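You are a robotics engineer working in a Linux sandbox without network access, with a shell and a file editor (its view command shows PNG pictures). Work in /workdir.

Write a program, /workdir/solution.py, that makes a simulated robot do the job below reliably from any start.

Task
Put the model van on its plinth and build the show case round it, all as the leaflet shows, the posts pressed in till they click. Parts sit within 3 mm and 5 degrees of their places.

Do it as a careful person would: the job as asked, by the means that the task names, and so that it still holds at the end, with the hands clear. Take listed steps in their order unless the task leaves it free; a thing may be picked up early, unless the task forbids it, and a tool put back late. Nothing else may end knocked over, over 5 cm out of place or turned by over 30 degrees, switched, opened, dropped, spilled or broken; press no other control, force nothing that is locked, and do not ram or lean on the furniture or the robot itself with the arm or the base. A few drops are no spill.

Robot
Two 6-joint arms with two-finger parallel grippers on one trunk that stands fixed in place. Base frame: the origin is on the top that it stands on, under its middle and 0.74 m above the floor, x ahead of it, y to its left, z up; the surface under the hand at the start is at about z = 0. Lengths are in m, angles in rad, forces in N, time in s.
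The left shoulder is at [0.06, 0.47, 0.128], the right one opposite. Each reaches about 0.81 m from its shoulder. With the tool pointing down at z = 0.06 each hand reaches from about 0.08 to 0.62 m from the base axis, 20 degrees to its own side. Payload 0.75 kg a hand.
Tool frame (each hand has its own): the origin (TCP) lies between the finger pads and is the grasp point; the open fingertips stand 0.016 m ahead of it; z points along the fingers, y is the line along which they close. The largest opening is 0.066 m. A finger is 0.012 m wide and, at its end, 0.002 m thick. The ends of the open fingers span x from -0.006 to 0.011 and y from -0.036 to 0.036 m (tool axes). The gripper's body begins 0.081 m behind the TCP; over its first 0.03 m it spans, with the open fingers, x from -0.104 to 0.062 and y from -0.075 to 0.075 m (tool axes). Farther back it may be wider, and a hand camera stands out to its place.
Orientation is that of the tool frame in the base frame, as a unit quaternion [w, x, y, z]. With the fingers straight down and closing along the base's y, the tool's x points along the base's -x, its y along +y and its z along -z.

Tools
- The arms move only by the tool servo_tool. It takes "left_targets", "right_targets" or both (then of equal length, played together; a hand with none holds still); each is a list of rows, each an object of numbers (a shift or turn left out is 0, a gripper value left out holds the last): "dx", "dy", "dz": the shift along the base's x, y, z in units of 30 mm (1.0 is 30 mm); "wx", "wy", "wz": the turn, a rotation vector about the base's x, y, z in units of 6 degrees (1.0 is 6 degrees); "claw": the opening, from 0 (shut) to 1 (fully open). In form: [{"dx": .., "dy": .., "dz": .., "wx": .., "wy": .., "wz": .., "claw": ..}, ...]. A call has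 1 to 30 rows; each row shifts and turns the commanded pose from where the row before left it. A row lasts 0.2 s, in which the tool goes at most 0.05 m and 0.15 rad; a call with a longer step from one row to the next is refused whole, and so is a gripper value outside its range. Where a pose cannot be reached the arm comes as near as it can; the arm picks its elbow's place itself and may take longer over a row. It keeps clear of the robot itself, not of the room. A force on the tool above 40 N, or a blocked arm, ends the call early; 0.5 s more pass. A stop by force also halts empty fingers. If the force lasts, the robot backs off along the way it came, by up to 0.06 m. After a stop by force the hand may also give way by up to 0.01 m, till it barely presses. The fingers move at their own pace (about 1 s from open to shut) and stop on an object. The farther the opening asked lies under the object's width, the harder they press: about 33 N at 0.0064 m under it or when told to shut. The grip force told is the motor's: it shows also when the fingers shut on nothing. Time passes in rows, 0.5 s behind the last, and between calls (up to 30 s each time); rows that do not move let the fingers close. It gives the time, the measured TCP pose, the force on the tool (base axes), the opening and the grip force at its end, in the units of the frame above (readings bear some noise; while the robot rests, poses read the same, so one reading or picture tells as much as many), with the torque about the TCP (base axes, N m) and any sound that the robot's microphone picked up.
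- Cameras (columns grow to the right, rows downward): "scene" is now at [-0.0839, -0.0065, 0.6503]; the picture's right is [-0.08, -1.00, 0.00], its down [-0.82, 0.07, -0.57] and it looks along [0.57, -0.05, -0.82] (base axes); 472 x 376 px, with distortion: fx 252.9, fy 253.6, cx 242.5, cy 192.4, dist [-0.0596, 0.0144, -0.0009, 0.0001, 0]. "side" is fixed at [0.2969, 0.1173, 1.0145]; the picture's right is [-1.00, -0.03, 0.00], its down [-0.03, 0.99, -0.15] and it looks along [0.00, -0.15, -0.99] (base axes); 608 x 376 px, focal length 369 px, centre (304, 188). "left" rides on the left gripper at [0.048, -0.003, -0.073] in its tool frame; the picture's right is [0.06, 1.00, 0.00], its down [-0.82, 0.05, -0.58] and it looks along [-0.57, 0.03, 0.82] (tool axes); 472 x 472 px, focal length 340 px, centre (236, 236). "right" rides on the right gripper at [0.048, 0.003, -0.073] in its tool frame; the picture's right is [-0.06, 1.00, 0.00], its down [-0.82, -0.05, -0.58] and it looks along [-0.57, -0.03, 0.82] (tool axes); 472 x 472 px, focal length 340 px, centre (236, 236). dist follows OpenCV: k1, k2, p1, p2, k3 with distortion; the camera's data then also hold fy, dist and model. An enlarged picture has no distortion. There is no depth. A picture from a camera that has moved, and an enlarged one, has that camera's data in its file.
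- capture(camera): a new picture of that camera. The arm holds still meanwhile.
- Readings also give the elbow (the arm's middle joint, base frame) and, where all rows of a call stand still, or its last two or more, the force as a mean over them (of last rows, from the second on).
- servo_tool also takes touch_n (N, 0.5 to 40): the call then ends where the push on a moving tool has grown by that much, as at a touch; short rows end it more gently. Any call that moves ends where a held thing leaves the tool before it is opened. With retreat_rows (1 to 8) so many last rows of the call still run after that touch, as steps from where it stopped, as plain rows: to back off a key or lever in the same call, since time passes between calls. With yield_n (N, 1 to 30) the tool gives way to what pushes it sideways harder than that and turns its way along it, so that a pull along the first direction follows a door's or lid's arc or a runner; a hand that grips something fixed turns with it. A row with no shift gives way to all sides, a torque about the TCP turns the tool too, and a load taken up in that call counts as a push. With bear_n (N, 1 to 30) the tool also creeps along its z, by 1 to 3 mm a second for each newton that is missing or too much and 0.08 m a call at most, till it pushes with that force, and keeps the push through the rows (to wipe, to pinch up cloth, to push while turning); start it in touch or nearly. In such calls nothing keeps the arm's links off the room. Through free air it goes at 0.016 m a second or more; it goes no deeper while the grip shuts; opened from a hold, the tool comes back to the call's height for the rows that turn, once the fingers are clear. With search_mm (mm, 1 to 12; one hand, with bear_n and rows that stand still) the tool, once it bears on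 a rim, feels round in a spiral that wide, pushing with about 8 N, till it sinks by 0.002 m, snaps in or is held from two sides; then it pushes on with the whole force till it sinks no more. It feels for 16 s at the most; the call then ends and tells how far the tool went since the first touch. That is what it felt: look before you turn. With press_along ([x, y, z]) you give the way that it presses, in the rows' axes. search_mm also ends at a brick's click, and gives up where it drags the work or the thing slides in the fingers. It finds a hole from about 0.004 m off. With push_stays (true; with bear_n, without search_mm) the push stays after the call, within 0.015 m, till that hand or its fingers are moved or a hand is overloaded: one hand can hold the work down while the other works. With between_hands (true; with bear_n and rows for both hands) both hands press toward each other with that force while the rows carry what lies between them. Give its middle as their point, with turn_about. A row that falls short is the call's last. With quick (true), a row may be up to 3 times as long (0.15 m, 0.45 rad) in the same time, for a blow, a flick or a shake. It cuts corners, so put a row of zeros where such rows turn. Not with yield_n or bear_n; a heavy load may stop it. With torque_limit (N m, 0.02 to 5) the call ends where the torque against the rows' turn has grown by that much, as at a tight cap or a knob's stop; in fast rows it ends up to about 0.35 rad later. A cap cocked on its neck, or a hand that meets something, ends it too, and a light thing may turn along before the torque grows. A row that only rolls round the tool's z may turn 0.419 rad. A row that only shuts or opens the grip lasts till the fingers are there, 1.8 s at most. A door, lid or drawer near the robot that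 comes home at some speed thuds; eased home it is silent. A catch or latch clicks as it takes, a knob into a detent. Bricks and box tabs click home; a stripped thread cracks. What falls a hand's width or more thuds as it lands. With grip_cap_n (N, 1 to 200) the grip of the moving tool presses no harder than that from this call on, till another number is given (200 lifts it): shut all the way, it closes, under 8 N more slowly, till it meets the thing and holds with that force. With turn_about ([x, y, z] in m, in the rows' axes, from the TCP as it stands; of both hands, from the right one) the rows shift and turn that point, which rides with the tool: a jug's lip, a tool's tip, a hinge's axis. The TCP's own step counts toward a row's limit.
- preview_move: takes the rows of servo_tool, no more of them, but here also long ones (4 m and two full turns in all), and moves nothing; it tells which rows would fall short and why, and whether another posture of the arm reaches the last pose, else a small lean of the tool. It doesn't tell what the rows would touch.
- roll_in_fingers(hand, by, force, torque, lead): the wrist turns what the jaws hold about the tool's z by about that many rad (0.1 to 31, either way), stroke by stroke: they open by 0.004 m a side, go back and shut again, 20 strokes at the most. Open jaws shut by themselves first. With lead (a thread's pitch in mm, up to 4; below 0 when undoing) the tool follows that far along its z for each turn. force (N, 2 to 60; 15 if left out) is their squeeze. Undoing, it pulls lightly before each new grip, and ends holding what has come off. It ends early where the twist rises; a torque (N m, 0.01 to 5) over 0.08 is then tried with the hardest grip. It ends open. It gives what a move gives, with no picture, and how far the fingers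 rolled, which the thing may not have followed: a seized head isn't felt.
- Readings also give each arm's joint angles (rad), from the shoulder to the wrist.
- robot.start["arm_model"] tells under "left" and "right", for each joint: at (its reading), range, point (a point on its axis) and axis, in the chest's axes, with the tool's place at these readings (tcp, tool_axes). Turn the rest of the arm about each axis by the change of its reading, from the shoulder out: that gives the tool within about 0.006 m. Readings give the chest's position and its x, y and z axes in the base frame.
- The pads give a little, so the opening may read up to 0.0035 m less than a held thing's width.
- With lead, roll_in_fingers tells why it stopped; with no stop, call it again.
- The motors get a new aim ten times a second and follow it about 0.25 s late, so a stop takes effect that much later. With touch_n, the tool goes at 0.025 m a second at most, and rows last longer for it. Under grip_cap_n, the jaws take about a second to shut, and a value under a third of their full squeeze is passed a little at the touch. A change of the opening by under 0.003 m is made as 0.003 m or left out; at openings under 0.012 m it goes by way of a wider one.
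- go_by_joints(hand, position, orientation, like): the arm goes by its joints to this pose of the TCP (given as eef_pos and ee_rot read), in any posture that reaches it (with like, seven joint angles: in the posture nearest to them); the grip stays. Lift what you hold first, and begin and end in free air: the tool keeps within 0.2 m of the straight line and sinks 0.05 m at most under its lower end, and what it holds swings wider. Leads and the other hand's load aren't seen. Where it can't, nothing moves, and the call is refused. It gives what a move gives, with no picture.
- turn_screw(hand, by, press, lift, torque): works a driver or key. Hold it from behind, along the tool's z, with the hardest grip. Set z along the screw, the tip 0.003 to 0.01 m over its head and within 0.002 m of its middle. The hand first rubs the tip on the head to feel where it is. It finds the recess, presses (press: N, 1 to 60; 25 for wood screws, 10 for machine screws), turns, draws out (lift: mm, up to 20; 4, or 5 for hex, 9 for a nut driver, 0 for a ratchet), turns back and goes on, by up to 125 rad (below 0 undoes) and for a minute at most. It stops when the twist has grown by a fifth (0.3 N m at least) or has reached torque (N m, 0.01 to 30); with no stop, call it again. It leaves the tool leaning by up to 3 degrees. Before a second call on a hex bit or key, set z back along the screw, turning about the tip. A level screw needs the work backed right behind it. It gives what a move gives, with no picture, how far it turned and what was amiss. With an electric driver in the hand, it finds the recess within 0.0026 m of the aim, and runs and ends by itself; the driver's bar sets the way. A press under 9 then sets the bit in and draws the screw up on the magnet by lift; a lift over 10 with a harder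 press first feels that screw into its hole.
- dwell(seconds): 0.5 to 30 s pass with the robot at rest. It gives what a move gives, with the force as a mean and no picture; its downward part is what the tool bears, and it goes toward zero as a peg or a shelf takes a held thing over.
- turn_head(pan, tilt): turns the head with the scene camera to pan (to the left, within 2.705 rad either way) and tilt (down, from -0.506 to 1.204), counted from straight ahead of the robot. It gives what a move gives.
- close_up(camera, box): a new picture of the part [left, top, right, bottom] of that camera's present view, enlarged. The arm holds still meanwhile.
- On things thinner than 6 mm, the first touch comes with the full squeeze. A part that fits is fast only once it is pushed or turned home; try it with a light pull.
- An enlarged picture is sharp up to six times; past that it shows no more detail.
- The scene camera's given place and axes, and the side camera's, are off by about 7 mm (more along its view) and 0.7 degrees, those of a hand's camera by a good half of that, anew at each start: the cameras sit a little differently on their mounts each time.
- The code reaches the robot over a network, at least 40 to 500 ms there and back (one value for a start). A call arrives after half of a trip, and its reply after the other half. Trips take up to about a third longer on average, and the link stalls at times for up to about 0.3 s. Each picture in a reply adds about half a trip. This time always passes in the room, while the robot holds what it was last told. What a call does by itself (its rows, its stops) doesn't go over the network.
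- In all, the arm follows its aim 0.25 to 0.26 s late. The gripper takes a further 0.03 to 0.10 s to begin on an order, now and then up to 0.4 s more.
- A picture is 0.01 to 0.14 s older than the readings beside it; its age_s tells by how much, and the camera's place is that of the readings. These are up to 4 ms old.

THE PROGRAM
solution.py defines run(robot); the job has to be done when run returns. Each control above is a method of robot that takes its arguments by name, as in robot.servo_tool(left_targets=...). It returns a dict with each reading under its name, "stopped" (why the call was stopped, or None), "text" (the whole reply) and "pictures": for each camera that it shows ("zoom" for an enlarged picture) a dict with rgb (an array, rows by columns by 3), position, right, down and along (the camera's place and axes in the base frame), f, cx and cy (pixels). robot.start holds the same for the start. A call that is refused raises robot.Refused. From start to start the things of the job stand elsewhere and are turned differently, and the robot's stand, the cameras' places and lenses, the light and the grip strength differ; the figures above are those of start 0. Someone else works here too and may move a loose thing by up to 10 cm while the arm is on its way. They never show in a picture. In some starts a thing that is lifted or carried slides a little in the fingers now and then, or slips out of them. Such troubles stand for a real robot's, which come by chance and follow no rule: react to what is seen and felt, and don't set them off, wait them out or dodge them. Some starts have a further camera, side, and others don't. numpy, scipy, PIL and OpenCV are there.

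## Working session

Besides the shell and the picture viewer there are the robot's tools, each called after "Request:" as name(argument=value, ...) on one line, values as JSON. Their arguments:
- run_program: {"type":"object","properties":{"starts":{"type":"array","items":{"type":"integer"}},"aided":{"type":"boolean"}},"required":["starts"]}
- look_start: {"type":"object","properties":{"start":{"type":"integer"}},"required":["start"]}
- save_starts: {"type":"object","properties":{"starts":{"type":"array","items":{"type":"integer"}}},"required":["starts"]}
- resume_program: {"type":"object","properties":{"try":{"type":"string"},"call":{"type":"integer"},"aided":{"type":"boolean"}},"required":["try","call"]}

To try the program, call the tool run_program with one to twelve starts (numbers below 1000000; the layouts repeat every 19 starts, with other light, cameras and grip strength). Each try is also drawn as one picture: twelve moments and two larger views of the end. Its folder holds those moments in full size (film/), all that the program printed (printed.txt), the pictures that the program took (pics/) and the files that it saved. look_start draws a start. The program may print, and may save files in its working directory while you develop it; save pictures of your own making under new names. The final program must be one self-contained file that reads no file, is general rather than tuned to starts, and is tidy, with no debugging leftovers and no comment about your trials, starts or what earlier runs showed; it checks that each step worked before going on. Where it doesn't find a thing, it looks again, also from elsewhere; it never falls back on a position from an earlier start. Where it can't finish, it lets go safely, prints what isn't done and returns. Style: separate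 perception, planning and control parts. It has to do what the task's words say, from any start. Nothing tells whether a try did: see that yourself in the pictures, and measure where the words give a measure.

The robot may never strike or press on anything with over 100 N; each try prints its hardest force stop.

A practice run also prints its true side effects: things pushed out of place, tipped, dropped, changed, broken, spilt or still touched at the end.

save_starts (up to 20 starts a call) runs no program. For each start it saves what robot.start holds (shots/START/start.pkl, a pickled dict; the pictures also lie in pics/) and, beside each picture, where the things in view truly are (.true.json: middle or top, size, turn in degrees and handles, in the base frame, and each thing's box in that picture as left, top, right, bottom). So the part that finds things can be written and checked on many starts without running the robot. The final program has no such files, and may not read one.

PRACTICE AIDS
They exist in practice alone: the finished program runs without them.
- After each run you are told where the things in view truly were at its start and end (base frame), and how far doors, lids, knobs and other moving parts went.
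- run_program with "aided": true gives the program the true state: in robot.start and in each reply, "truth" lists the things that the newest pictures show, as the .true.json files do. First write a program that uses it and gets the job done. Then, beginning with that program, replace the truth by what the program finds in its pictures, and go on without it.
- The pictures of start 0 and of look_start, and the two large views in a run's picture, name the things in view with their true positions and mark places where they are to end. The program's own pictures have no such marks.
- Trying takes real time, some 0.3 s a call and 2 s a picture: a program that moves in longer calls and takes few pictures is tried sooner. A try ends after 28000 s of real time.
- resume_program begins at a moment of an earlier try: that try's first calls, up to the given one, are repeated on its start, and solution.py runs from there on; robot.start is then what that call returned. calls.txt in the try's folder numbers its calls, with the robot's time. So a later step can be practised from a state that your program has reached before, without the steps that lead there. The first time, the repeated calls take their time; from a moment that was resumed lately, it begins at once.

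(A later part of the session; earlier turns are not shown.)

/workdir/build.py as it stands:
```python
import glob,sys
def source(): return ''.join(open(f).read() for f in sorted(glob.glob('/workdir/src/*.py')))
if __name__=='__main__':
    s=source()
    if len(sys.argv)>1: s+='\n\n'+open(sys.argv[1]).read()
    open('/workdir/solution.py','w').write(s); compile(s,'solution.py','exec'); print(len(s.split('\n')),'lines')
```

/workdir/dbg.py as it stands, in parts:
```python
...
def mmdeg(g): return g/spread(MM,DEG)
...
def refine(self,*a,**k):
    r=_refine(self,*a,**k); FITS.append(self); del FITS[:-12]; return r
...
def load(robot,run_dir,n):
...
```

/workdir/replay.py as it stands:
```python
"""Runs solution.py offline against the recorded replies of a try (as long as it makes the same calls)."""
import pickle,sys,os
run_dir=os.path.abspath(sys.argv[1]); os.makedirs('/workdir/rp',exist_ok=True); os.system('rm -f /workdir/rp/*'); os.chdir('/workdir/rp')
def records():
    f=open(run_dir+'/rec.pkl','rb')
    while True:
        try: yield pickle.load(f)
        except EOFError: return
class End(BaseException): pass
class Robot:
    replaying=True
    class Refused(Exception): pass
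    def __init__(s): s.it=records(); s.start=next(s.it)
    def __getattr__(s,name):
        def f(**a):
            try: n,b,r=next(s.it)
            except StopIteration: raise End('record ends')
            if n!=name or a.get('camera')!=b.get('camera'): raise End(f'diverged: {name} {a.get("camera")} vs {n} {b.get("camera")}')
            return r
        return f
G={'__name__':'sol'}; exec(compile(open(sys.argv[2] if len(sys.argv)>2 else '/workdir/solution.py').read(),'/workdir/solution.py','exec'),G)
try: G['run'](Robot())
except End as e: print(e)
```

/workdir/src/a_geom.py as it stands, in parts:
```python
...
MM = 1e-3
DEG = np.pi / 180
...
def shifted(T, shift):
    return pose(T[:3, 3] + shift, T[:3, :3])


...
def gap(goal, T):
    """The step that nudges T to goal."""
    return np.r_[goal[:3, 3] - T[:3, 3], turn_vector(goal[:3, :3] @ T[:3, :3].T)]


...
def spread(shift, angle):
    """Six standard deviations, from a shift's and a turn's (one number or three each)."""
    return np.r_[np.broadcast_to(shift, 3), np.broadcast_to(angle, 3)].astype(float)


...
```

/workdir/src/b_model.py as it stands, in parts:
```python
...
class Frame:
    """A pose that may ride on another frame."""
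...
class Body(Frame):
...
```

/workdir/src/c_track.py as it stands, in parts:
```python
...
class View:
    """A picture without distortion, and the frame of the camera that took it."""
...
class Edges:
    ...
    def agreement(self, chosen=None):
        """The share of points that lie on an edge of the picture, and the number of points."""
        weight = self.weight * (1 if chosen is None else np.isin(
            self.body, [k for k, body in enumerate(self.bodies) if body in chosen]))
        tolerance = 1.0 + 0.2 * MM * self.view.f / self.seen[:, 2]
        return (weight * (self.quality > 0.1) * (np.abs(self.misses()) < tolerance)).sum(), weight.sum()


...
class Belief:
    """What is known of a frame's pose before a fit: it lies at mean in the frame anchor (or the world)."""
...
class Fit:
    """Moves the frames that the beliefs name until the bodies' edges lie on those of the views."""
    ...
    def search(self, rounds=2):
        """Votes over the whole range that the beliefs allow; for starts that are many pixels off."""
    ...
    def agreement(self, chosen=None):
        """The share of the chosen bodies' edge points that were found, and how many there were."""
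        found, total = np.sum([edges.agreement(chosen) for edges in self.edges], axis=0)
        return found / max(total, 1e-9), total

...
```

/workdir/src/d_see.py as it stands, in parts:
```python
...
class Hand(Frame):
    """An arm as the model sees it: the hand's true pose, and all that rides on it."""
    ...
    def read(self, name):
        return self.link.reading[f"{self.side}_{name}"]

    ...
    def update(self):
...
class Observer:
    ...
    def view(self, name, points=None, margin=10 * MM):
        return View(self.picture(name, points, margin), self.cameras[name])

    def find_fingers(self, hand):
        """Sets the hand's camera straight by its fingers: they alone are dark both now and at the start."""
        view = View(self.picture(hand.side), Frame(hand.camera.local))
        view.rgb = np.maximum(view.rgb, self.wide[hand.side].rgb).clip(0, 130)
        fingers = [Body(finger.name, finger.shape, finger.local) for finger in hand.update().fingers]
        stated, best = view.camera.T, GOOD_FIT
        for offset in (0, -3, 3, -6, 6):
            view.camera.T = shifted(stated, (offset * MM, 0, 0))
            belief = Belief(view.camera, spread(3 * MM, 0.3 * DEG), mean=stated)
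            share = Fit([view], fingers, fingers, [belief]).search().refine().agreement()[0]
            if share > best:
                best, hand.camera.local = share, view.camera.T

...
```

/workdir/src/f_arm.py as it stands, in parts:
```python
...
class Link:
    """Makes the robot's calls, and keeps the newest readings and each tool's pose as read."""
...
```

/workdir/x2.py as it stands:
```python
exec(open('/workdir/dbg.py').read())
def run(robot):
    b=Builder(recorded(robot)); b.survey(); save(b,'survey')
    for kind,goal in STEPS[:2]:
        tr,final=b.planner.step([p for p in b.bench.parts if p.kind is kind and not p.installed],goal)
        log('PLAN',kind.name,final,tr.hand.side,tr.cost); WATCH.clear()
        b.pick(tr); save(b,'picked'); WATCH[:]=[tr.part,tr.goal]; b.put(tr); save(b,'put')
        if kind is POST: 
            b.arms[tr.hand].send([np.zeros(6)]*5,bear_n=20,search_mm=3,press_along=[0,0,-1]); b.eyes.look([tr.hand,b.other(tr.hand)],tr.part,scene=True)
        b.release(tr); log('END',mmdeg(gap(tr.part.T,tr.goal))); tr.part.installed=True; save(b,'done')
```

```bash
cd /workdir && cat > /tmp/t2.py <<'E'
exec(open('/workdir/dbg.py').read())
def run(robot):
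    import pickle
    for s in range(19):
        st=pickle.load(open(f'/workdir/shots/{s}/start.pkl','rb'))
        class R: start=st
        link=Link(R)
        for side in('left','right'):
            h=Hand(link,side).update(); view=View(st['pictures'][side],Frame(h.camera.local)); view.rgb=view.rgb.clip(0,130)
            fingers=[Body(f.name,f.shape,f.local) for f in h.fingers]; stated=view.camera.T; out=[]
            for off in itertools.product((-4,0,4),(0,),(-5,0,5)):
                view.camera.T=shifted(stated,np.array(off)*MM)
                f=Fit([view],fingers,fingers,[Belief(view.camera,spread(4*MM,0.3*DEG),mean=stated)]).search().refine()
                out.append((round(f.agreement()[0],2),tuple(mmdeg(gap(view.camera.T,stated)).round(1).tolist())))
            print(s,side,max(out),[float(o[0]) for o in out])
E
python build.py /tmp/t2.py; python replay.py runs/013_start6 2>&1 | sed 's/np.float64//'
```

```text
1446 lines
0 left ((1.0), (-0.7, 1.1, 0.1, 0.2, -0.0, -0.1)) [1.0, 1.0, 1.0, 1.0, 1.0, 1.0, 1.0, 1.0, 1.0]
0 right ((1.0), (0.4, 1.3, 0.0, -0.0, 0.1, -0.0)) [1.0, 1.0, 1.0, 1.0, 1.0, 1.0, 1.0, 1.0, 1.0]
1 left ((0.97), (-1.1, 1.8, -4.4, 0.1, 0.0, 0.0)) [0.97, 0.97, 0.97, 0.97, 0.97, 0.97, 0.97, 0.97, 0.97]
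1 right ((1.0), (-4.2, -1.4, 0.9, 0.0, 0.0, 0.0)) [1.0, 1.0, 1.0, 1.0, 1.0, 1.0, 1.0, 1.0, 1.0]
2 left ((0.96), (5.9, 1.4, 1.2, 0.0, 0.1, 0.0)) [0.96, 0.96, 0.94, 0.96, 0.94, 0.96, 0.96, 0.96, 0.96]
2 right ((1.0), (1.3, -1.5, 2.8, 0.0, 0.0, 0.0)) [1.0, 1.0, 1.0, 1.0, 1.0, 1.0, 1.0, 1.0, 1.0]
3 left ((1.0), (-5.0, 0.9, -2.3, -0.4, -0.0, 0.3)) [1.0, 1.0, 1.0, 1.0, 1.0, 1.0, 1.0, 1.0, 1.0]
3 right ((0.96), (1.0, -1.7, -6.3, 0.2, 0.0, -0.1)) [0.96, 0.96, 0.96, 0.96, 0.96, 0.96, 0.96, 0.96, 0.89]
4 left ((0.93), (-1.2, -2.7, -3.1, -0.3, 0.0, 0.3)) [0.93, 0.93, 0.93, 0.93, 0.93, 0.93, 0.93, 0.93, 0.93]
4 right ((0.98), (5.6, 5.3, 0.2, -0.2, 0.0, 0.2)) [0.98, 0.98, 0.98, 0.98, 0.98, 0.98, 0.98, 0.98, 0.98]
5 left ((0.99), (0.3, -3.0, -4.6, -0.4, -0.0, 0.4)) [0.99, 0.99, 0.99, 0.99, 0.99, 0.99, 0.99, 0.99, 0.89]
5 right ((1.0), (-2.7, 1.9, 0.6, -0.2, 0.1, -0.0)) [1.0, 1.0, 1.0, 1.0, 1.0, 1.0, 1.0, 1.0, 1.0]
6 left ((0.99), (-5.0, 0.4, 8.8, -0.0, 0.2, 0.1)) [0.8, 0.99, 0.99, 0.8, 0.99, 0.99, 0.8, 0.99, 0.99]
6 right ((0.99), (-0.9, 2.2, -0.3, 0.1, -0.1, -0.0)) [0.99, 0.99, 0.99, 0.99, 0.99, 0.99, 0.99, 0.99, 0.99]
7 left ((0.99), (1.9, -0.6, -0.5, -0.3, 0.1, 0.3)) [0.99, 0.99, 0.99, 0.99, 0.99, 0.99, 0.99, 0.99, 0.99]
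7 right ((1.0), (-3.9, 3.3, -3.4, 0.1, 0.0, -0.2)) [1.0, 1.0, 1.0, 1.0, 1.0, 1.0, 1.0, 1.0, 1.0]
8 left ((0.96), (-2.3, -2.8, 2.7, -0.1, -0.0, 0.0)) [0.96, 0.96, 0.96, 0.96, 0.96, 0.96, 0.96, 0.96, 0.96]
8 right ((0.94), (1.0, 2.2, -4.3, 0.2, -0.0, -0.2)) [0.94, 0.94, 0.94, 0.94, 0.94, 0.94, 0.94, 0.94, 0.94]
9 left ((0.97), (-0.8, 1.2, 1.6, 0.1, 0.2, -0.0)) [0.97, 0.97, 0.97, 0.97, 0.97, 0.97, 0.97, 0.97, 0.97]
9 right ((1.0), (2.6, 5.3, -0.3, 0.0, -0.0, -0.0)) [1.0, 1.0, 1.0, 1.0, 1.0, 1.0, 1.0, 1.0, 1.0]
10 left ((0.98), (-7.7, 2.0, 3.0, -0.0, -0.0, 0.1)) [0.98, 0.98, 0.98, 0.98, 0.98, 0.98, 0.55, 0.59, 0.98]
10 right ((1.0), (0.5, -0.8, -2.8, 0.3, -0.1, -0.2)) [1.0, 1.0, 1.0, 1.0, 1.0, 1.0, 1.0, 1.0, 1.0]
11 left ((0.99), (-7.6, -0.9, 5.3, 0.2, -0.1, -0.2)) [0.99, 0.99, 0.99, 0.99, 0.99, 0.99, 0.61, 0.62, 0.99]
11 right ((0.99), (-5.0, 1.3, 2.8, -0.1, 0.0, 0.1)) [0.99, 0.99, 0.99, 0.99, 0.99, 0.99, 0.99, 0.99, 0.99]
12 left ((0.96), (-5.3, -0.4, 3.9, 0.0, 0.0, -0.0)) [0.96, 0.96, 0.96, 0.96, 0.96, 0.96, 0.96, 0.96, 0.96]
12 right ((1.0), (2.8, 3.4, -3.4, -0.0, -0.0, 0.1)) [1.0, 1.0, 1.0, 1.0, 1.0, 1.0, 1.0, 1.0, 1.0]
13 left ((1.0), (1.8, -1.4, 0.5, 0.1, 0.2, -0.0)) [1.0, 1.0, 1.0, 1.0, 1.0, 1.0, 1.0, 1.0, 1.0]
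13 right ((0.98), (-0.6, -0.9, 2.7, 0.1, 0.0, -0.1)) [0.98, 0.98, 0.98, 0.98, 0.98, 0.98, 0.98, 0.98, 0.98]
14 left ((0.91), (-3.0, -1.1, -2.8, 0.1, 0.1, 0.0)) [0.91, 0.91, 0.91, 0.91, 0.91, 0.91, 0.91, 0.91, 0.91]
14 right ((1.0), (3.9, -1.1, -4.4, -0.1, 0.1, 0.1)) [1.0, 1.0, 1.0, 1.0, 1.0, 1.0, 1.0, 1.0, 1.0]
15 left ((0.91), (-12.1, -0.2, 1.4, 0.1, -0.0, -0.2)) [0.91, 0.91, 0.91, 0.91, 0.91, 0.91, 0.57, 0.53, 0.51]
15 right ((0.98), (0.9, 2.9, 2.3, -0.3, -0.1, 0.1)) [0.98, 0.98, 0.98, 0.98, 0.98, 0.98, 0.98, 0.98, 0.98]
16 left ((0.89), (4.0, -0.4, 1.6, 0.2, 0.2, -0.1)) [0.89, 0.64, 0.89, 0.89, 0.89, 0.89, 0.89, 0.89, 0.89]
16 right ((1.0), (1.5, 0.8, -4.1, 0.3, 0.1, -0.1)) [1.0, 1.0, 1.0, 1.0, 1.0, 1.0, 1.0, 1.0, 1.0]
17 left ((0.97), (0.7, 1.4, -3.8, 0.1, 0.1, -0.1)) [0.97, 0.97, 0.97, 0.97, 0.97, 0.97, 0.97, 0.97, 0.97]
17 right ((1.0), (-6.2, 1.0, 0.1, -0.0, -0.1, -0.0)) [1.0, 1.0, 1.0, 1.0, 1.0, 1.0, 1.0, 1.0, 1.0]
18 left ((0.92), (-6.1, 2.3, 2.0, -0.2, -0.0, 0.2)) [0.91, 0.91, 0.91, 0.91, 0.91, 0.91, 0.91, 0.92, 0.91]
18 right ((1.0), (2.4, 0.6, -6.9, -0.1, 0.0, 0.0)) [1.0, 1.0, 1.0, 1.0, 1.0, 1.0, 1.0, 1.0, 0.9]
```

```bash
cd /workdir && python - <<'E'
p='src/d_see.py'; s=open(p).read()
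s=s.replace('''        for offset in (0, -3, 3, -6, 6):
            view.camera.T = shifted(stated, (offset * MM, 0, 0))
            belief = Belief(view.camera, spread(3 * MM, 0.3 * DEG), mean=stated)''','''        for offset in itertools.product((0, -7 * MM, 7 * MM), (0,), (0, -7 * MM, 7 * MM)):
            view.camera.T = shifted(stated, offset)
            belief = Belief(view.camera, spread(4 * MM, 0.35 * DEG), mean=stated)''')
open(p,'w').write(s)
E
python build.py x2.py
```

```text
1441 lines
```

Request:
run_program(starts=[6])

```text
start 6: the program crashed; ended at 27 s after 19 calls; force stops 0; side effects: none; picture: runs/014_start6/film.png
truly, at the start (base frame, m): model van middle [0.46, -0.07, 0.032], turned -87.0 degrees; long pane middle [0.368, -0.306, 0.04], turned -90.0 degrees; short pane middle [0.28, -0.248, 0.04], turned -90.0 degrees; long pane middle [0.453, -0.306, 0.04], turned -90.0 degrees; short pane middle [0.28, -0.37, 0.04], turned -90.0 degrees; case lid middle [0.248, 0.199, 0.023], turned 140.0 degrees; corner post middle [0.428, 0.241, 0.045], turned -90.0 degrees; corner post middle [0.428, 0.191, 0.045], turned -90.0 degrees; corner post middle [0.428, 0.141, 0.045], turned -90.0 degrees; corner post middle [0.428, 0.091, 0.045], turned -90.0 degrees; model plinth middle [0.338, -0.07, 0.018], turned -90.0 degrees; case board middle [0.358, -0.07, 0.011], turned -90.0 degrees; case leaflet middle [0.626, -0.068, 0.133], turned -90.0 degrees; orange t-shirt middle [0.531, -0.552, 0.044], its own corners (two of the hem, then the upper outer ends) [[0.523, -0.458, 0.003], [0.549, -0.562, 0.002], [0.402, -0.471, 0.012], [0.59, -0.483, 0.001]], the middle of its top edge [0.499, -0.662, 0.005], 12% lying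 open; polishing cloth middle [0.315, 0.457, 0.019], its own corners [[0.46, 0.417, 0.001], [0.338, 0.406, 0.001], [0.221, 0.558, 0.018], [0.314, 0.419, 0.042]], 23% lying open
truly, at the end (base frame, m): model van middle [0.46, -0.07, 0.032], turned -87.0 degrees; long pane middle [0.368, -0.306, 0.04], turned -90.0 degrees; short pane middle [0.28, -0.248, 0.04], turned -90.0 degrees; long pane middle [0.453, -0.306, 0.04], turned -90.0 degrees; short pane middle [0.28, -0.37, 0.04], turned -90.0 degrees; case lid middle [0.248, 0.199, 0.023], turned 140.0 degrees; corner post middle [0.428, 0.241, 0.045], turned -90.0 degrees; corner post middle [0.428, 0.191, 0.045], turned -90.0 degrees; corner post middle [0.428, 0.141, 0.045], turned -90.0 degrees; corner post middle [0.428, 0.091, 0.045], turned -90.0 degrees; case board middle [0.358, -0.07, 0.011], turned -90.0 degrees; model plinth middle [0.338, -0.07, 0.018], turned -90.0 degrees; case leaflet middle [0.626, -0.068, 0.133], turned -90.0 degrees; polishing cloth middle [0.315, 0.457, 0.019], its own corners [[0.46, 0.417, 0.001], [0.338, 0.406, 0.001], [0.221, 0.558, 0.018], [0.314, 0.419, 0.042]], 23% lying open
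Traceback (most recent call last):
  File "solution.py", line 1437, in run
    b.pick(tr); save(b,'picked'); WATCH[:]=[tr.part,tr.goal]; b.put(tr); save(b,'put')
    ~~~~~~^^^^
  File "solution.py", line 1400, in pick
    if not self.eyes.look([hand], part):
           ~~~~~~~~~~~~~~^^^^^^^^^^^^^^
  File "<string>", line 38, in look
  File "solution.py", line 1054, in look
    fit = self.fit(views, landmarks + [part] * seen, beliefs).refine((3, 2))
                                      ~~~~~~~^~~~~~
TypeError: can't multiply sequence by non-int of type 'numpy.bool'
```

```bash
cd /workdir && sed -i 's/return found \/ max(total, 1e-9), total/return float(found \/ max(total, 1e-9)), float(total)/' src/c_track.py && python build.py x2.py && python replay.py runs/014_start6; cut -c1-250 rp/o.txt | tail -8
```

```text
1441 lines
record ends
#6 find lid True 0.91/337 0.92/337 [-90.72 268.6    9.7    0.15   0.01  49.99] 0.9s
#7 look t=13 False [0.97/344 0.97/344] l[ 7.5 -5.2  5.7 -2.8  0.6  0.7] 0.6s
#8 look t=13 False [0.99/397 0.99/397] r[ 9.3 -2.7 10.   2.5 -1.7 -0.7] 0.5s
== saved survey at call 0
PLAN van True right 0.27363927663233756
  c0 l n6 cmd[ -3.2 -68.9  -7.9   2.8  -3.6   0.1] did[ -5.  -69.4  -7.4   2.9  -3.3  -0.2] F[11. -0.  5.] op66.0  
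  c0 r n20 cmd[ 130.9  291.3 -144.8  -28.    -2.7    5.3] did[ 126.   292.4 -148.1  -28.4   -0.4    3.8] F[-12. -10.  -1.] op62.1  
#9 look t=26 True [0.94/176 0.95/161 0.94/337] r[-0.9 -5.9 -3.3 -0.6  0.3  0.5] part[-2.1 -0.4  2.4 -1.7 -0.   0.1] sd[0.16 0.33 0.27 0.12 0.22 0.08] 0.8s
```

Request:
run_program(starts=[6])

```text
start 6: the program ran to its end; ended at 152 s after 126 calls; force stops 0; side effects: none; picture: runs/015_start6/film.png
truly, at the start (base frame, m): model van middle [0.46, -0.07, 0.032], turned -87.0 degrees; long pane middle [0.368, -0.306, 0.04], turned -90.0 degrees; short pane middle [0.28, -0.248, 0.04], turned -90.0 degrees; long pane middle [0.453, -0.306, 0.04], turned -90.0 degrees; short pane middle [0.28, -0.37, 0.04], turned -90.0 degrees; case lid middle [0.248, 0.199, 0.023], turned 140.0 degrees; corner post middle [0.428, 0.241, 0.045], turned -90.0 degrees; corner post middle [0.428, 0.191, 0.045], turned -90.0 degrees; corner post middle [0.428, 0.141, 0.045], turned -90.0 degrees; corner post middle [0.428, 0.091, 0.045], turned -90.0 degrees; model plinth middle [0.338, -0.07, 0.018], turned -90.0 degrees; case board middle [0.358, -0.07, 0.011], turned -90.0 degrees; case leaflet middle [0.626, -0.068, 0.133], turned -90.0 degrees; orange t-shirt middle [0.531, -0.552, 0.044], its own corners (two of the hem, then the upper outer ends) [[0.523, -0.458, 0.003], [0.549, -0.562, 0.002], [0.402, -0.471, 0.012], [0.59, -0.483, 0.001]], the middle of its top edge [0.499, -0.662, 0.005], 12% lying open; polishing cloth middle [0.315, 0.457, 0.019], its own corners [[0.46, 0.417, 0.001], [0.338, 0.406, 0.001], [0.221, 0.558, 0.018], [0.314, 0.419, 0.042]], 23% lying open
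truly, at the end (base frame, m): model van middle [0.337, -0.072, 0.049], turned -90.0 degrees; long pane middle [0.368, -0.306, 0.04], turned -90.0 degrees; short pane middle [0.28, -0.248, 0.04], turned -90.0 degrees; long pane middle [0.453, -0.306, 0.04], turned -90.0 degrees; short pane middle [0.28, -0.37, 0.04], turned -90.0 degrees; case lid middle [0.248, 0.199, 0.023], turned 140.0 degrees; corner post middle [0.428, 0.241, 0.045], turned -90.0 degrees; corner post middle [0.428, 0.191, 0.045], turned -90.0 degrees; corner post middle [0.428, 0.141, 0.045], turned -90.0 degrees; corner post middle [0.383, -0.15, 0.055], turned -90.0 degrees; case board middle [0.358, -0.07, 0.011], turned -90.0 degrees; model plinth middle [0.338, -0.07, 0.018], turned -90.0 degrees; case leaflet middle [0.626, -0.068, 0.133], turned -90.0 degrees; polishing cloth middle [0.315, 0.457, 0.019], its own corners [[0.46, 0.417, 0.001], [0.338, 0.406, 0.001], [0.221, 0.558, 0.018], [0.314, 0.419, 0.042]], 23% lying open; orange t-shirt middle [0.531, -0.552, 0.044], its own corners (two of the hem, then the upper outer ends) [[0.523, -0.458, 0.003], [0.549, -0.562, 0.002], [0.402, -0.471, 0.012], [0.59, -0.483, 0.001]], the middle of its top edge [0.499, -0.662, 0.005], 12% lying open
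```

```bash
cd /workdir && sed -i 's/  */ /g' runs/015_start6/o.txt; cut -c1-260 runs/015_start6/o.txt | tail -n +11
```

```text
== saved survey at call 16
PLAN van True right 0.2658305560967595
 c17 l n6 cmd[ -3.2 -68.9 -7.9 2.8 -3.6 0.1] did[ -5.1 -69.4 -7.4 2.9 -3.3 -0.2] F[11. -0. 5.] op66.0 
 c18 r n19 cmd[ 130.1 291.5 -143.6 -27.7 -3.2 5.2] did[ 126.2 293.3 -146.2 -28. -1. 3.5] F[-13. -11. -2.] op62.1 
#9 look t=26 True [0.94/175 0.94/156 0.95/332] r[-1.5 -6. -3.1 -0.7 0.4 0.5] part[-1.7 -0.6 1.7 -1.8 0.3 0. ] sd[0.16 0.35 0.29 0.12 0.22 0.08] 0.6s
 c20 r n4 cmd[ 1.6 14.1 -34.1 -0.6 -0.2 -0.9] did[ 2.9 14. -33.6 -0.3 -0. -0.6] F[-10. -9. 1.] op62.1 
 c21 r n1 cmd[-1.1 0.1 0. -0.3 -0.1 -0.4] did[-0.7 0.8 -1.2 -0.4 -0.3 -0.6] F[-13. -12. -1.] op62.1 
#10 look t=29 True [0.94/168 0.99/187 0.97/355] r[-1.1 -1.4 -0. -0.1 0.1 -0.1] part[-0.2 0.9 -0.6 0.6 -0.1 -0.2] sd[0.14 0.33 0.23 0.09 0.17 0.07] 0.6s
 c23 r n4 cmd[ -0.3 7. -31.6 0.8 0.1 0.3] did[ 2.1 8.1 -26. 1. -0.6 -0.1] F[2. 2. 4.] op62.1 
 c24 r n1 cmd[-2. -1.3 -5.5 -0.2 0.7 0.3] did[-1.9 -0.9 -7.1 -0.2 0.6 0.2] F[-3. -4. 1.] op62.1 
#11 look t=32 True [0.98/148 0.91/138 0.95/284] r[-0.6 -1.6 -0.6 -0.1 0. -0. ] part[ 0.1 -0.4 0.8 1.5 -0. 0.1] sd[0.26 0.53 0.31 0.63 0.34 0.26] 0.5s
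 c26 r n1 cmd[0.5 0. 2.8 1.6 0. 0.3] did[-1.7 2.8 -3.8 0.8 0.5 0.6] F[9. 9. 1.] op62.1 
 c27 r n1 cmd[ 2.3 -2.8 6.8 0.8 -0.5 -0.4] did[ 1.1 -4.5 -2.9 0.2 0.4 -0.6] F[17. 16. -3.] op62.1 
 c28 r n1 cmd[ 1.2 1.7 9.7 0.6 -0.9 0.1] did[ 1.3 1. 7.7 0.8 -0.8 -0.1] F[12. 11. -4.] op62.1 
 c29 r n2 cmd[0. 0. 0. 0. 0. 0.] did[-0.3 -0.1 2.1 0. 0. 0. ] F[ 1. 2. -1.] op45.3 
#12 look t=38 True [0.97/129 0.89/153 0.92/282] r[-0.7 -1.6 -0.1 -0.1 0.1 0. ] part[-0.9 -0.6 0.2 -0.4 0.2 0.1] sd[0.28 0.41 0.18 0.28 0.43 0.19] 0.5s
 c31 r n3 cmd[ 0.3 -0.2 28. -0. -0. -0.2] did[-1. 0.5 19.5 -0.5 0.7 0.4] F[ 2. 3. -10.] op45.3 
 c32 r n1 cmd[ 1. -0.5 8.5 0.6 -0.7 -0.4] did[ 1.5 0.3 10. 0.7 -0.8 -0.3] F[10. 9. -6.] op45.3 
== saved picked at call 32
 c33 r n13 cmd[-120.5 -0.1 16.2 0.5 -0.5 -2.7] did[-117. 0.1 36.7 1.1 -1.9 -3.6] F[4. 6. 1.] op45.3 off[ 5.5 0.8 49.5 1. -1.8 -0.5]
#13 look t=44 True [0.99/152 0.92/599 0.80/668 0.88/1566] r[-0.3 -0.7 -0.7 0.1 0. 0.2] l[ 1. 0.4 -0.3 0. -0.1 0. ] part[ 0.2 0.1 -0.1 -0.1 -0.1 0. ] sd[0.05 0.07 0.05 0.06 0.09 0.04] 1.5s
 c37 r n1 cmd[-3.3 0.5 -8. -1. 1.3 0.2] did[-1.9 1.1 -4.5 -0.4 0.8 0.2] F[-2. -5. -1.] op45.3 off[ 2.7 0.8 44.3 0.8 -0.9 -0.1]
 c38 r n1 cmd[-1.8 -0.4 -8. -0.7 0.7 0.1] did[-1.7 -0. -8. -0.9 0.8 -0. ] F[-2. -2. 0.] op45.3 off[ 0.6 0.3 36.2 -0. -0.1 -0.1]
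 c39 r n1 cmd[-0.5 -0.2 -8. 0. 0.1 0.2] did[-1.1 1.5 -7.1 0.2 0.3 0.5] F[1. 1. 3.] op45.3 off[-0.7 1.9 29.1 0.2 0.2 0.3]
 c40 r n1 cmd[ 0.4 -1.4 -5.7 -0.1 -0.2 -0.2] did[ 0.3 -0.4 -4.7 -0.2 -0.1 -0.3] F[2. 2. 4.] op45.3 off[-0.3 1.4 24.3 0. 0.1 0.1]
 c41 r n1 cmd[ 0.1 -1.1 -4.1 -0. -0. -0. ] did[-0.5 -1.3 -5.2 -0. -0. -0.1] F[2. 2. 3.] op45.3 off[-0.8 0.1 19.1 0. 0.1 -0.1]
 c42 r n1 cmd[ 0.6 -0. -2.4 -0. -0. 0.1] did[ 0.8 0.1 -3.9 -0. -0.2 -0. ] F[2. 2. 3.] op45.3 off[ 0.1 0.1 15.2 -0. -0.1 -0.1]
 c43 r n1 cmd[-0.1 -0.1 -2. 0. 0.1 0.1] did[-0.2 -0.6 -2.2 -0. -0. -0. ] F[2. 2. 2.] op45.3 off[-0. -0.5 13. -0. -0.1 -0.1]
 c44 r n1 cmd[ 0. 0.4 -2. 0. 0.1 0.1] did[-0.7 -0.1 -1.4 -0.2 -0. 0.4] F[-4. -5. -0.] op45.3 off[-0.7 -0.7 11.6 -0.2 -0.2 0.3]
#14 look t=55 True [0.99/200 0.95/504 0.80/649 0.90/1524] r[-1.2 -1.6 -1.3 -0.2 0.4 0.1] l[ 0.6 0.1 -0. -0.1 0. 0.1] part[ 0.3 0.2 0.1 -0.2 -0. 0.1] sd[0.06 0.07 0.05 0.07 0.1 0.04] 1.5s
 c48 r n1 cmd[ 1.6 2. -2. 0.3 -0.4 -0.2] did[ 2.7 3.1 -0.9 0.4 -0.6 -0.5] F[ 0. -0. 2.] op45.3 off[ 0.7 0.6 9.3 0. -0.1 -0.2]
 c49 r n1 cmd[-0.5 -0.5 -2. -0. 0.1 0.1] did[ 0.7 0.8 -0.8 0.2 -0.1 -0.1] F[1. 1. 3.] op45.3 off[ 1.5 1.5 8.6 0.3 -0.2 -0.3]
 c50 r n1 cmd[-1.1 -1.1 -2. -0.2 0.1 0.2] did[-1.1 -1.1 -2. -0.2 -0. 0.2] F[2. 2. 3.] op45.3 off[ 0.4 0.3 6.5 0.1 -0.2 -0. ]
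 c51 r n1 cmd[-0.3 -0.3 -2. -0.1 0.2 0. ] did[-0.6 -0.6 -2.9 -0.1 0.3 -0.1] F[-2. -3. 1.] op45.3 off[-0.4 -0.3 3.7 -0.1 0.1 -0.1]
#15 look t=61 True [0.98/197 0.93/406 0.79/696 0.87/1474] r[-0.5 -1.3 -0.3 -0.1 0.1 0.1] l[ 0.5 0.1 -0. -0.1 -0. 0.2] part[ 0.1 0.2 0. -0.3 -0.1 0.1] sd[0.06 0.06 0.05 0.07 0.1 0.04] 1.4s
 c55 r n1 cmd[ 0.7 1.5 -2. 0.1 -0.4 0.1] did[ 1.9 2.3 -1.3 0.3 -0.5 0.3] F[3. 2. 3.] op45.3 off[1. 0.7 1.9 0.2 0. 0.2]
 c56 r n1 cmd[-0.8 -0.5 -2. -0.1 -0. -0.2] did[ 0. -0.3 -1.5 -0.1 -0.1 -0. ] F[2. 2. 7.] op45.3 off[ 1.1 0.3 0.4 0.1 -0. 0.2]
 c57 r n1 cmd[-0.9 -0.2 -2. -0.1 0. -0.2] did[ 0.1 0.1 -0.1 0.1 -0.1 -0. ] F[6. 7. 8.] op45.3 off[ 1.2 0.4 0.3 0.1 -0.1 0.2]
 c58 r n1 cmd[-0.9 -0.3 -2. -0.1 0.1 -0.1] did[ 0.1 -0. 0. 0.3 -0.1 -0.4] F[4. 3. 7.] op45.3 off[ 1.4 0.6 0.4 0.5 -0.3 -0.2]
 c59 r n1 cmd[-1. -0.3 -2. -0.4 0.2 0.2] did[0. 0. 0. 0. 0. 0.] F[ 4. 3. 10.] op45.3 off[ 1.4 0.6 0.4 0.5 -0.3 -0.2]
 c60 r n1 cmd[-1. -0.3 -2. -0.4 0.2 0.2] did[-0.1 -0. -0. -0. 0. -0.2] F[-1. -2. 8.] op45.3 off[ 1.3 0.5 0.4 0.5 -0.2 -0.4]
 c61 r n1 cmd[-0.9 -0.3 -2. -0.4 0.2 0.3] did[-0.1 -0.2 -0. -0.2 0. -0.2] F[-2. -6. 9.] op45.3 off[ 1.2 0.3 0.3 0.3 -0.2 -0.6]
 c62 r n1 cmd[-0.9 -0.1 -2. -0.3 0.2 0.4] did[0. 0. 0. 0. 0. 0.] F[-2. -4. 12.] op45.3 off[ 1.2 0.3 0.3 0.3 -0.2 -0.6]
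#16 look t=71 True [0.98/192 0.94/395 0.83/680 0.90/1442] r[-0.6 -1.3 -0.1 -0. 0.1 -0. ] l[ 0.3 0.1 0.1 -0.1 -0. 0.1] part[-0.2 -0.2 -0.1 0.2 0.1 -0.1] sd[0.06 0.07 0.05 0.07 0.1 0.04] 1.4s
== saved put at call 65
 c66 r n2 cmd[0. 0. 0. 0. 0. 0.] did[ -5.5 0.6 -10.9 -1.7 0.7 1.4] F[-2. -2. 2.] op62.4 off[ 0.7 -0.9 0.4 0.2 -0.3 -0.5]
 c67 r n6 cmd[ 0.8 -10.6 54.2 -0.1 -0.1 -0.3] did[ -3.6 -10.7 37.3 -1.3 1.4 0.3] F[ 0. 1. -7.] op62.4 off[ 0.7 -0.9 0.4 0.2 -0.3 -0.5]
 c68 r n2 cmd[ 3.7 0.5 16.7 1.4 -1.4 -0.3] did[ 4.7 -0.6 16.6 1.2 -1.2 -0.4] F[ 1. 3. -6.] op62.4 off[ 0.7 -0.9 0.4 0.2 -0.3 -0.5]
#17 look t=78 True [0.99/343 0.94/470 0.86/701 0.93/1705] r[-1. -1.3 -0.1 0. 0. 0. ] l[ 0.2 0.1 -0.2 -0.1 0. 0.1] part[-2.2 -0.6 -0.2 -0.1 0.6 0.5] sd[0.05 0.04 0.05 0.06 0.09 0.04] 1.4s
END [-1.53 -1.56 0.15 0.12 0.36 -0.03]
== saved done at call 71
PLAN post True right 2.8920338336064533
 c72 r n10 cmd[ 89.4 142.5 26.7 35.1 1.5 -0.4] did[ 95.1 140.2 40. 35.8 -0.6 -1.6] F[-11. -12. 0.] op32.4 
#18 look t=83 True [1.00/154 1.00/44 1.00/200] r[ 0.2 -0.5 0.2 0.1 -0.2 -0. ] part[ 0. -0.2 0.2 0.2 -0. -0.1] sd[0.25 0.67 0.35 0.7 0.21 0.41] 0.3s
 c74 r n5 cmd[ -1.2 15.5 -44.8 -0.4 0.6 1.1] did[ 2.8 14.2 -45.5 -0.3 0.7 0.4] F[-12. -14. 1.] op32.4 
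 c75 r n1 cmd[-3.2 1.2 0. -0.1 -0.2 0.5] did[-2.3 2.6 0.2 0. -0.2 0.5] F[-12. -12. -0.] op32.4 
 c76 r n1 cmd[-0.9 -1.4 0. -0.1 0. 0. ] did[-0.2 -0.1 -0.4 -0. -0.3 0.2] F[6. 7. 3.] op32.4 
 c77 r n1 cmd[-0.7 -1.3 0. -0.1 0.3 -0.2] did[-1. -1.4 -3.8 -0.3 0.5 -0.3] F[10. 9. 1.] op32.4 
 c78 r n1 cmd[ 0.3 0.1 4.8 0.2 -0.2 0. ] did[-0.3 -0.5 -1.5 -0.1 0.1 -0. ] F[ 6. 6. -3.] op32.4 
#19 look t=90 True [0.98/135 0.93/100 0.96/237] r[-0.7 -0.8 -0.3 -0.1 0.1 -0. ] part[ 0. -0.4 0.1 0.1 -0. 0.2] sd[0.12 0.58 0.19 0.5 0.11 0.41] 0.4s
 c80 r n3 cmd[ 1.1 23.9 -15.6 0.6 -0.4 0.3] did[ 1.4 23.9 -5. 1.2 -0.8 0.4] F[-15. -16. 0.] op32.4 
 c81 r n2 cmd[ -0.2 -0. -10.4 -0.6 0.4 -0.1] did[ 0.7 0.3 -8.6 -0.5 0. -0. ] F[-6. -7. 3.] op32.4 
#20 look t=93 True [0.98/117 0.93/124 0.95/241] r[-0.8 -0.9 -0.5 -0.1 0.2 -0.1] part[ 0. -0.4 -0.1 0.2 -0. -0.4] sd[0.14 0.53 0.15 0.44 0.12 0.49] 0.4s
 c83 r n2 cmd[0. 0. 0. 0. 0. 0.] did[ 0.8 1. -0.2 0. -0. 0. ] F[ -8. -10. 2.] op12.9 
#21 look t=95 True [0.99/118 0.92/90 0.96/208] r[-0.8 -1. -0.4 -0. 0.1 -0. ] part[-0. 0.2 0.1 0.4 0.1 0.2] sd[0.15 0.5 0.14 0.45 0.13 0.58] 0.4s
 c85 r n3 cmd[ 0.7 -0.1 27.9 -0.1 -0.1 -0.2] did[-0.3 0.9 11.9 -0.8 1. 0.1] F[-5. -6. -7.] op12.9 
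 c86 r n2 cmd[ 0.4 -0.8 16.1 0.9 -1. -0.1] did[ 1.9 -0.4 12.9 0.5 -1. -0.4] F[14. 16. -3.] op12.9 
== saved picked at call 86
 c87 r n14 cmd[ -46.8 -240. 22. -0.3 1. 1.4] did[ -46.5 -235.2 39.5 0.5 -0.5 0.7] F[11. 8. -3.] op12.9 off[ 0.7 5.5 56.6 1. -0.5 0.3]
#22 look t=102 True [0.89/186 0.95/785 0.92/249 0.93/1728] r[-1.2 -0.4 -0.1 0.1 0.1 0. ] l[ 0.2 0.1 0. -0.1 0. 0.1] part[ 0.4 -0.1 -0.6 -0.1 1.1 -0.5] sd[0.05 0.14 0.05 0.19 0.08 0.28] 1.2s
 c91 r n1 cmd[ 0.8 -3.5 -7.9 0. 0.5 -0.5] did[-0.1 -2.7 -2.7 0.7 0.3 -0.3] F[7. 4. 1.] op12.9 off[-1. 2.5 53.9 0.7 -0.3 0.4]
 c92 r n1 cmd[ 1. -1.3 -7.9 -0.5 0.3 -0.3] did[ 0.5 -1.7 -3.6 -0.1 -0.1 -0.5] F[2. 1. 5.] op12.9 off[-0.4 0.7 50.3 0.6 -0.5 -0.1]
 c93 r n1 cmd[ 0.6 -0. -7.9 -0.5 0.4 0.1] did[ 0.4 0. -7.7 -0.5 0.2 0.3] F[2. 1. 4.] op12.9 off[-0.2 0.1 42.7 0.1 -0.3 0.1]
 c94 r n1 cmd[ 0.2 0.1 -7.1 -0. 0.2 -0.1] did[ 1. -0.5 -7.1 -0.4 0.4 -0.2] F[2. 1. 4.] op12.9 off[ 0.3 -0.8 35.6 -0.3 0.2 -0.1]
 c95 r n1 cmd[-0.6 0.5 -4.8 0.3 -0.1 0.1] did[ 0. 0.7 -4.7 0.4 -0.3 -0.2] F[2. 1. 5.] op12.9 off[ 0.7 0.4 30.9 0.1 -0.2 -0.3]
 c96 r n1 cmd[-0.5 -0.2 -3.3 -0.1 0.1 0.2] did[ 0.1 -0.5 -3.7 -0.2 -0. -0. ] F[ 1. -1. 3.] op12.9 off[ 0.7 -0.3 27.2 -0. -0.2 -0.3]
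 c97 r n1 cmd[-0.5 0.2 -2.1 0. 0.2 0.2] did[-0.3 -0. -2. -0. 0.1 0.1] F[1. 1. 4.] op12.9 off[ 0.2 -0.3 25.2 -0.1 -0. -0.2]
 c98 r n1 cmd[-0.2 0.2 -2. 0.1 0. 0.2] did[-1.2 0.1 -3.3 -0.1 0.2 0.6] F[-1. -1. 2.] op12.9 off[-1.1 -0.4 21.9 -0.1 0.1 0.4]
 c99 r n1 cmd[ 0.7 0.3 -1.9 0.1 -0.1 -0.3] did[ 1. -0.1 -0.7 0.1 -0.1 -0.3] F[1. 2. 4.] op12.9 off[ 0. -0.4 21.2 -0. 0. 0. ]
 c100 r n1 cmd[-0.1 0.3 -2. 0.1 -0. -0. ] did[ 0. 0.2 -1.7 -0. -0. 0.1] F[2. 1. 5.] op12.9 off[ 0.1 -0.2 19.4 -0.1 -0. 0.1]
#23 look t=114 True [0.90/184 0.90/937 0.91/221 0.91/1899] r[-0.8 -1.8 -0.6 0. -0. 0.2] l[ 0. 0.2 -0.1 -0.1 -0. 0.1] part[ 0.5 -0. -0.6 0.4 1.7 0.4] sd[0.06 0.17 0.05 0.23 0.08 0.26] 1.3s
 c104 r n1 cmd[ 0.2 0.8 -2. 1.5 0.1 0.2] did[ 2.3 2.3 -2.4 1.6 -0.1 0.1] F[1. 2. 4.] op12.9 off[ 1.8 1.3 16.4 -0.2 -0.2 -0.1]
 c105 r n1 cmd[-1.3 -1.2 -2. 0.1 0.2 0.1] did[-1.6 -0.9 -2.2 -0. 0.1 0.2] F[2. 2. 3.] op12.9 off[ 0.1 0.4 14.2 -0.2 -0.1 0.1]
#24 look t=118 True [0.83/165 0.89/865 0.95/203 0.91/1794] r[-0.8 -1.5 -0.5 -0.1 0.2 -0. ] l[ 0.2 -0.1 0. -0.1 -0. 0.1] part[-1.5 0.2 1.6 -0.5 -2.1 -0.2] sd[0.07 0.19 0.05 0.21 0.08 0.26] 1.3s
 c109 r n1 cmd[ 0.9 0.8 -2.1 -1.4 -0.4 -0.5] did[ 1.1 -0.5 -2.3 -0.8 0.4 -0.8] F[-3. -4. 6.] op12.9 off[-0.6 -0.4 11.4 1. 0.7 -0.2]
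 c110 r n1 cmd[-0.1 1.2 -1.9 -0.8 -0.6 0.2] did[ 0.2 1.6 -0.2 -0.4 -0.2 -0.6] F[-2. -4. 6.] op12.9 off[-0.1 0.8 11.3 0.6 0.5 -0.9]
 c111 r n1 cmd[-0.3 -0.2 -2. -0.5 -0.4 0.7] did[-0.8 1.2 -1.1 -0.6 -1.2 1.5] F[-2. -2. 4.] op12.9 off[ 0.5 1.3 10.2 -0. -0.7 0.6]
 c112 r n1 cmd[ 0.2 -1. -2. -0. 0.6 -0.5] did[ 0. 0.4 -1.9 -0.1 -0. -0.2] F[1. 1. 5.] op12.9 off[ 0.6 1.6 8.2 -0.1 -0.7 0.4]
 c113 r n1 cmd[ 0.2 -1.3 -2. 0.1 0.6 -0.3] did[-0.1 -0.2 -2. -0.1 0.3 0. ] F[-3. 0. 3.] op12.9 off[ 0.2 1.3 6.2 -0.2 -0.5 0.4]
#25 look t=125 True [0.83/147 0.90/831 0.94/181 0.91/1719] r[-0.3 -1.6 -0.2 -0.1 0.1 0.1] l[ 0.2 -0.2 0. -0.1 -0. 0.1] part[ 1.3 -0.1 -0.6 0.2 0.2 0.1] sd[0.06 0.2 0.07 0.29 0.09 0.28] 1.2s
== saved put at call 116
 !! servo_tool t=145 None ['the right tool went since the first touch: [0.0009, 0.0014, -0.0015]']
 c117 r n5 cmd[0. 0. 0. 0. 0. 0.] did[ 2.3 2.3 -4.7 0.7 0.7 -1.5] F[ 4. 2. 12.] op12.9 {'bear_n': 20, 'search_mm': 3, 'press_along': [0, 0, -1]} off[ 1.4 1.4 0.7 0.2 0.2 -1.2]
#26 look t=145 True [0.82/146 0.90/764 0.96/164 0.91/1636] r[-0.6 -1.2 -0.4 -0.1 0.1 -0. ] l[ 0.2 -0.2 0.1 -0.1 -0. 0.1] part[-0.3 0.5 -1.8 -0.7 1.3 -0. ] sd[0.07 0.23 0.06 0.37 0.1 0.32] 1.2s
 c121 r n2 cmd[0. 0. 0. 0. 0. 0.] did[ 1.1 -4.5 -7.9 -1. 0.1 -0.3] F[-5. -2. 2.] op31.8 off[ 0.3 -0.9 1.8 -1.2 0.8 -0.6]
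 c122 r n6 cmd[ 0.4 -40. 38.2 -0.3 0.1 -0.2] did[ 0.4 -38.2 31.9 -0.3 0.8 1. ] F[ 8. 4. -5.] op31.8 off[ 0.3 -0.9 1.8 -1.2 0.8 -0.6]
 c123 r n1 cmd[-1. -0.9 0. 0.4 -0.9 -1. ] did[-0.8 -1.5 0.8 0. -0.6 -0.4] F[11. 6. -2.] op31.8 off[ 0.3 -0.9 1.8 -1.2 0.8 -0.6]
#27 look t=151 True [0.96/248 0.90/864 0.99/250 0.94/1976] r[-0.8 0.4 -0.2 0.1 -0.1 -0.2] l[ 0.4 -0.3 0. -0.1 -0. 0.1] part[-0.4 0.3 0.7 1.2 -0.8 0.9] sd[0.07 0.14 0.04 0.14 0.08 0.22] 1.1s
END [-0.18 -0.57 2.52 0.07 -0.07 0.26]
== saved done at call 126
```

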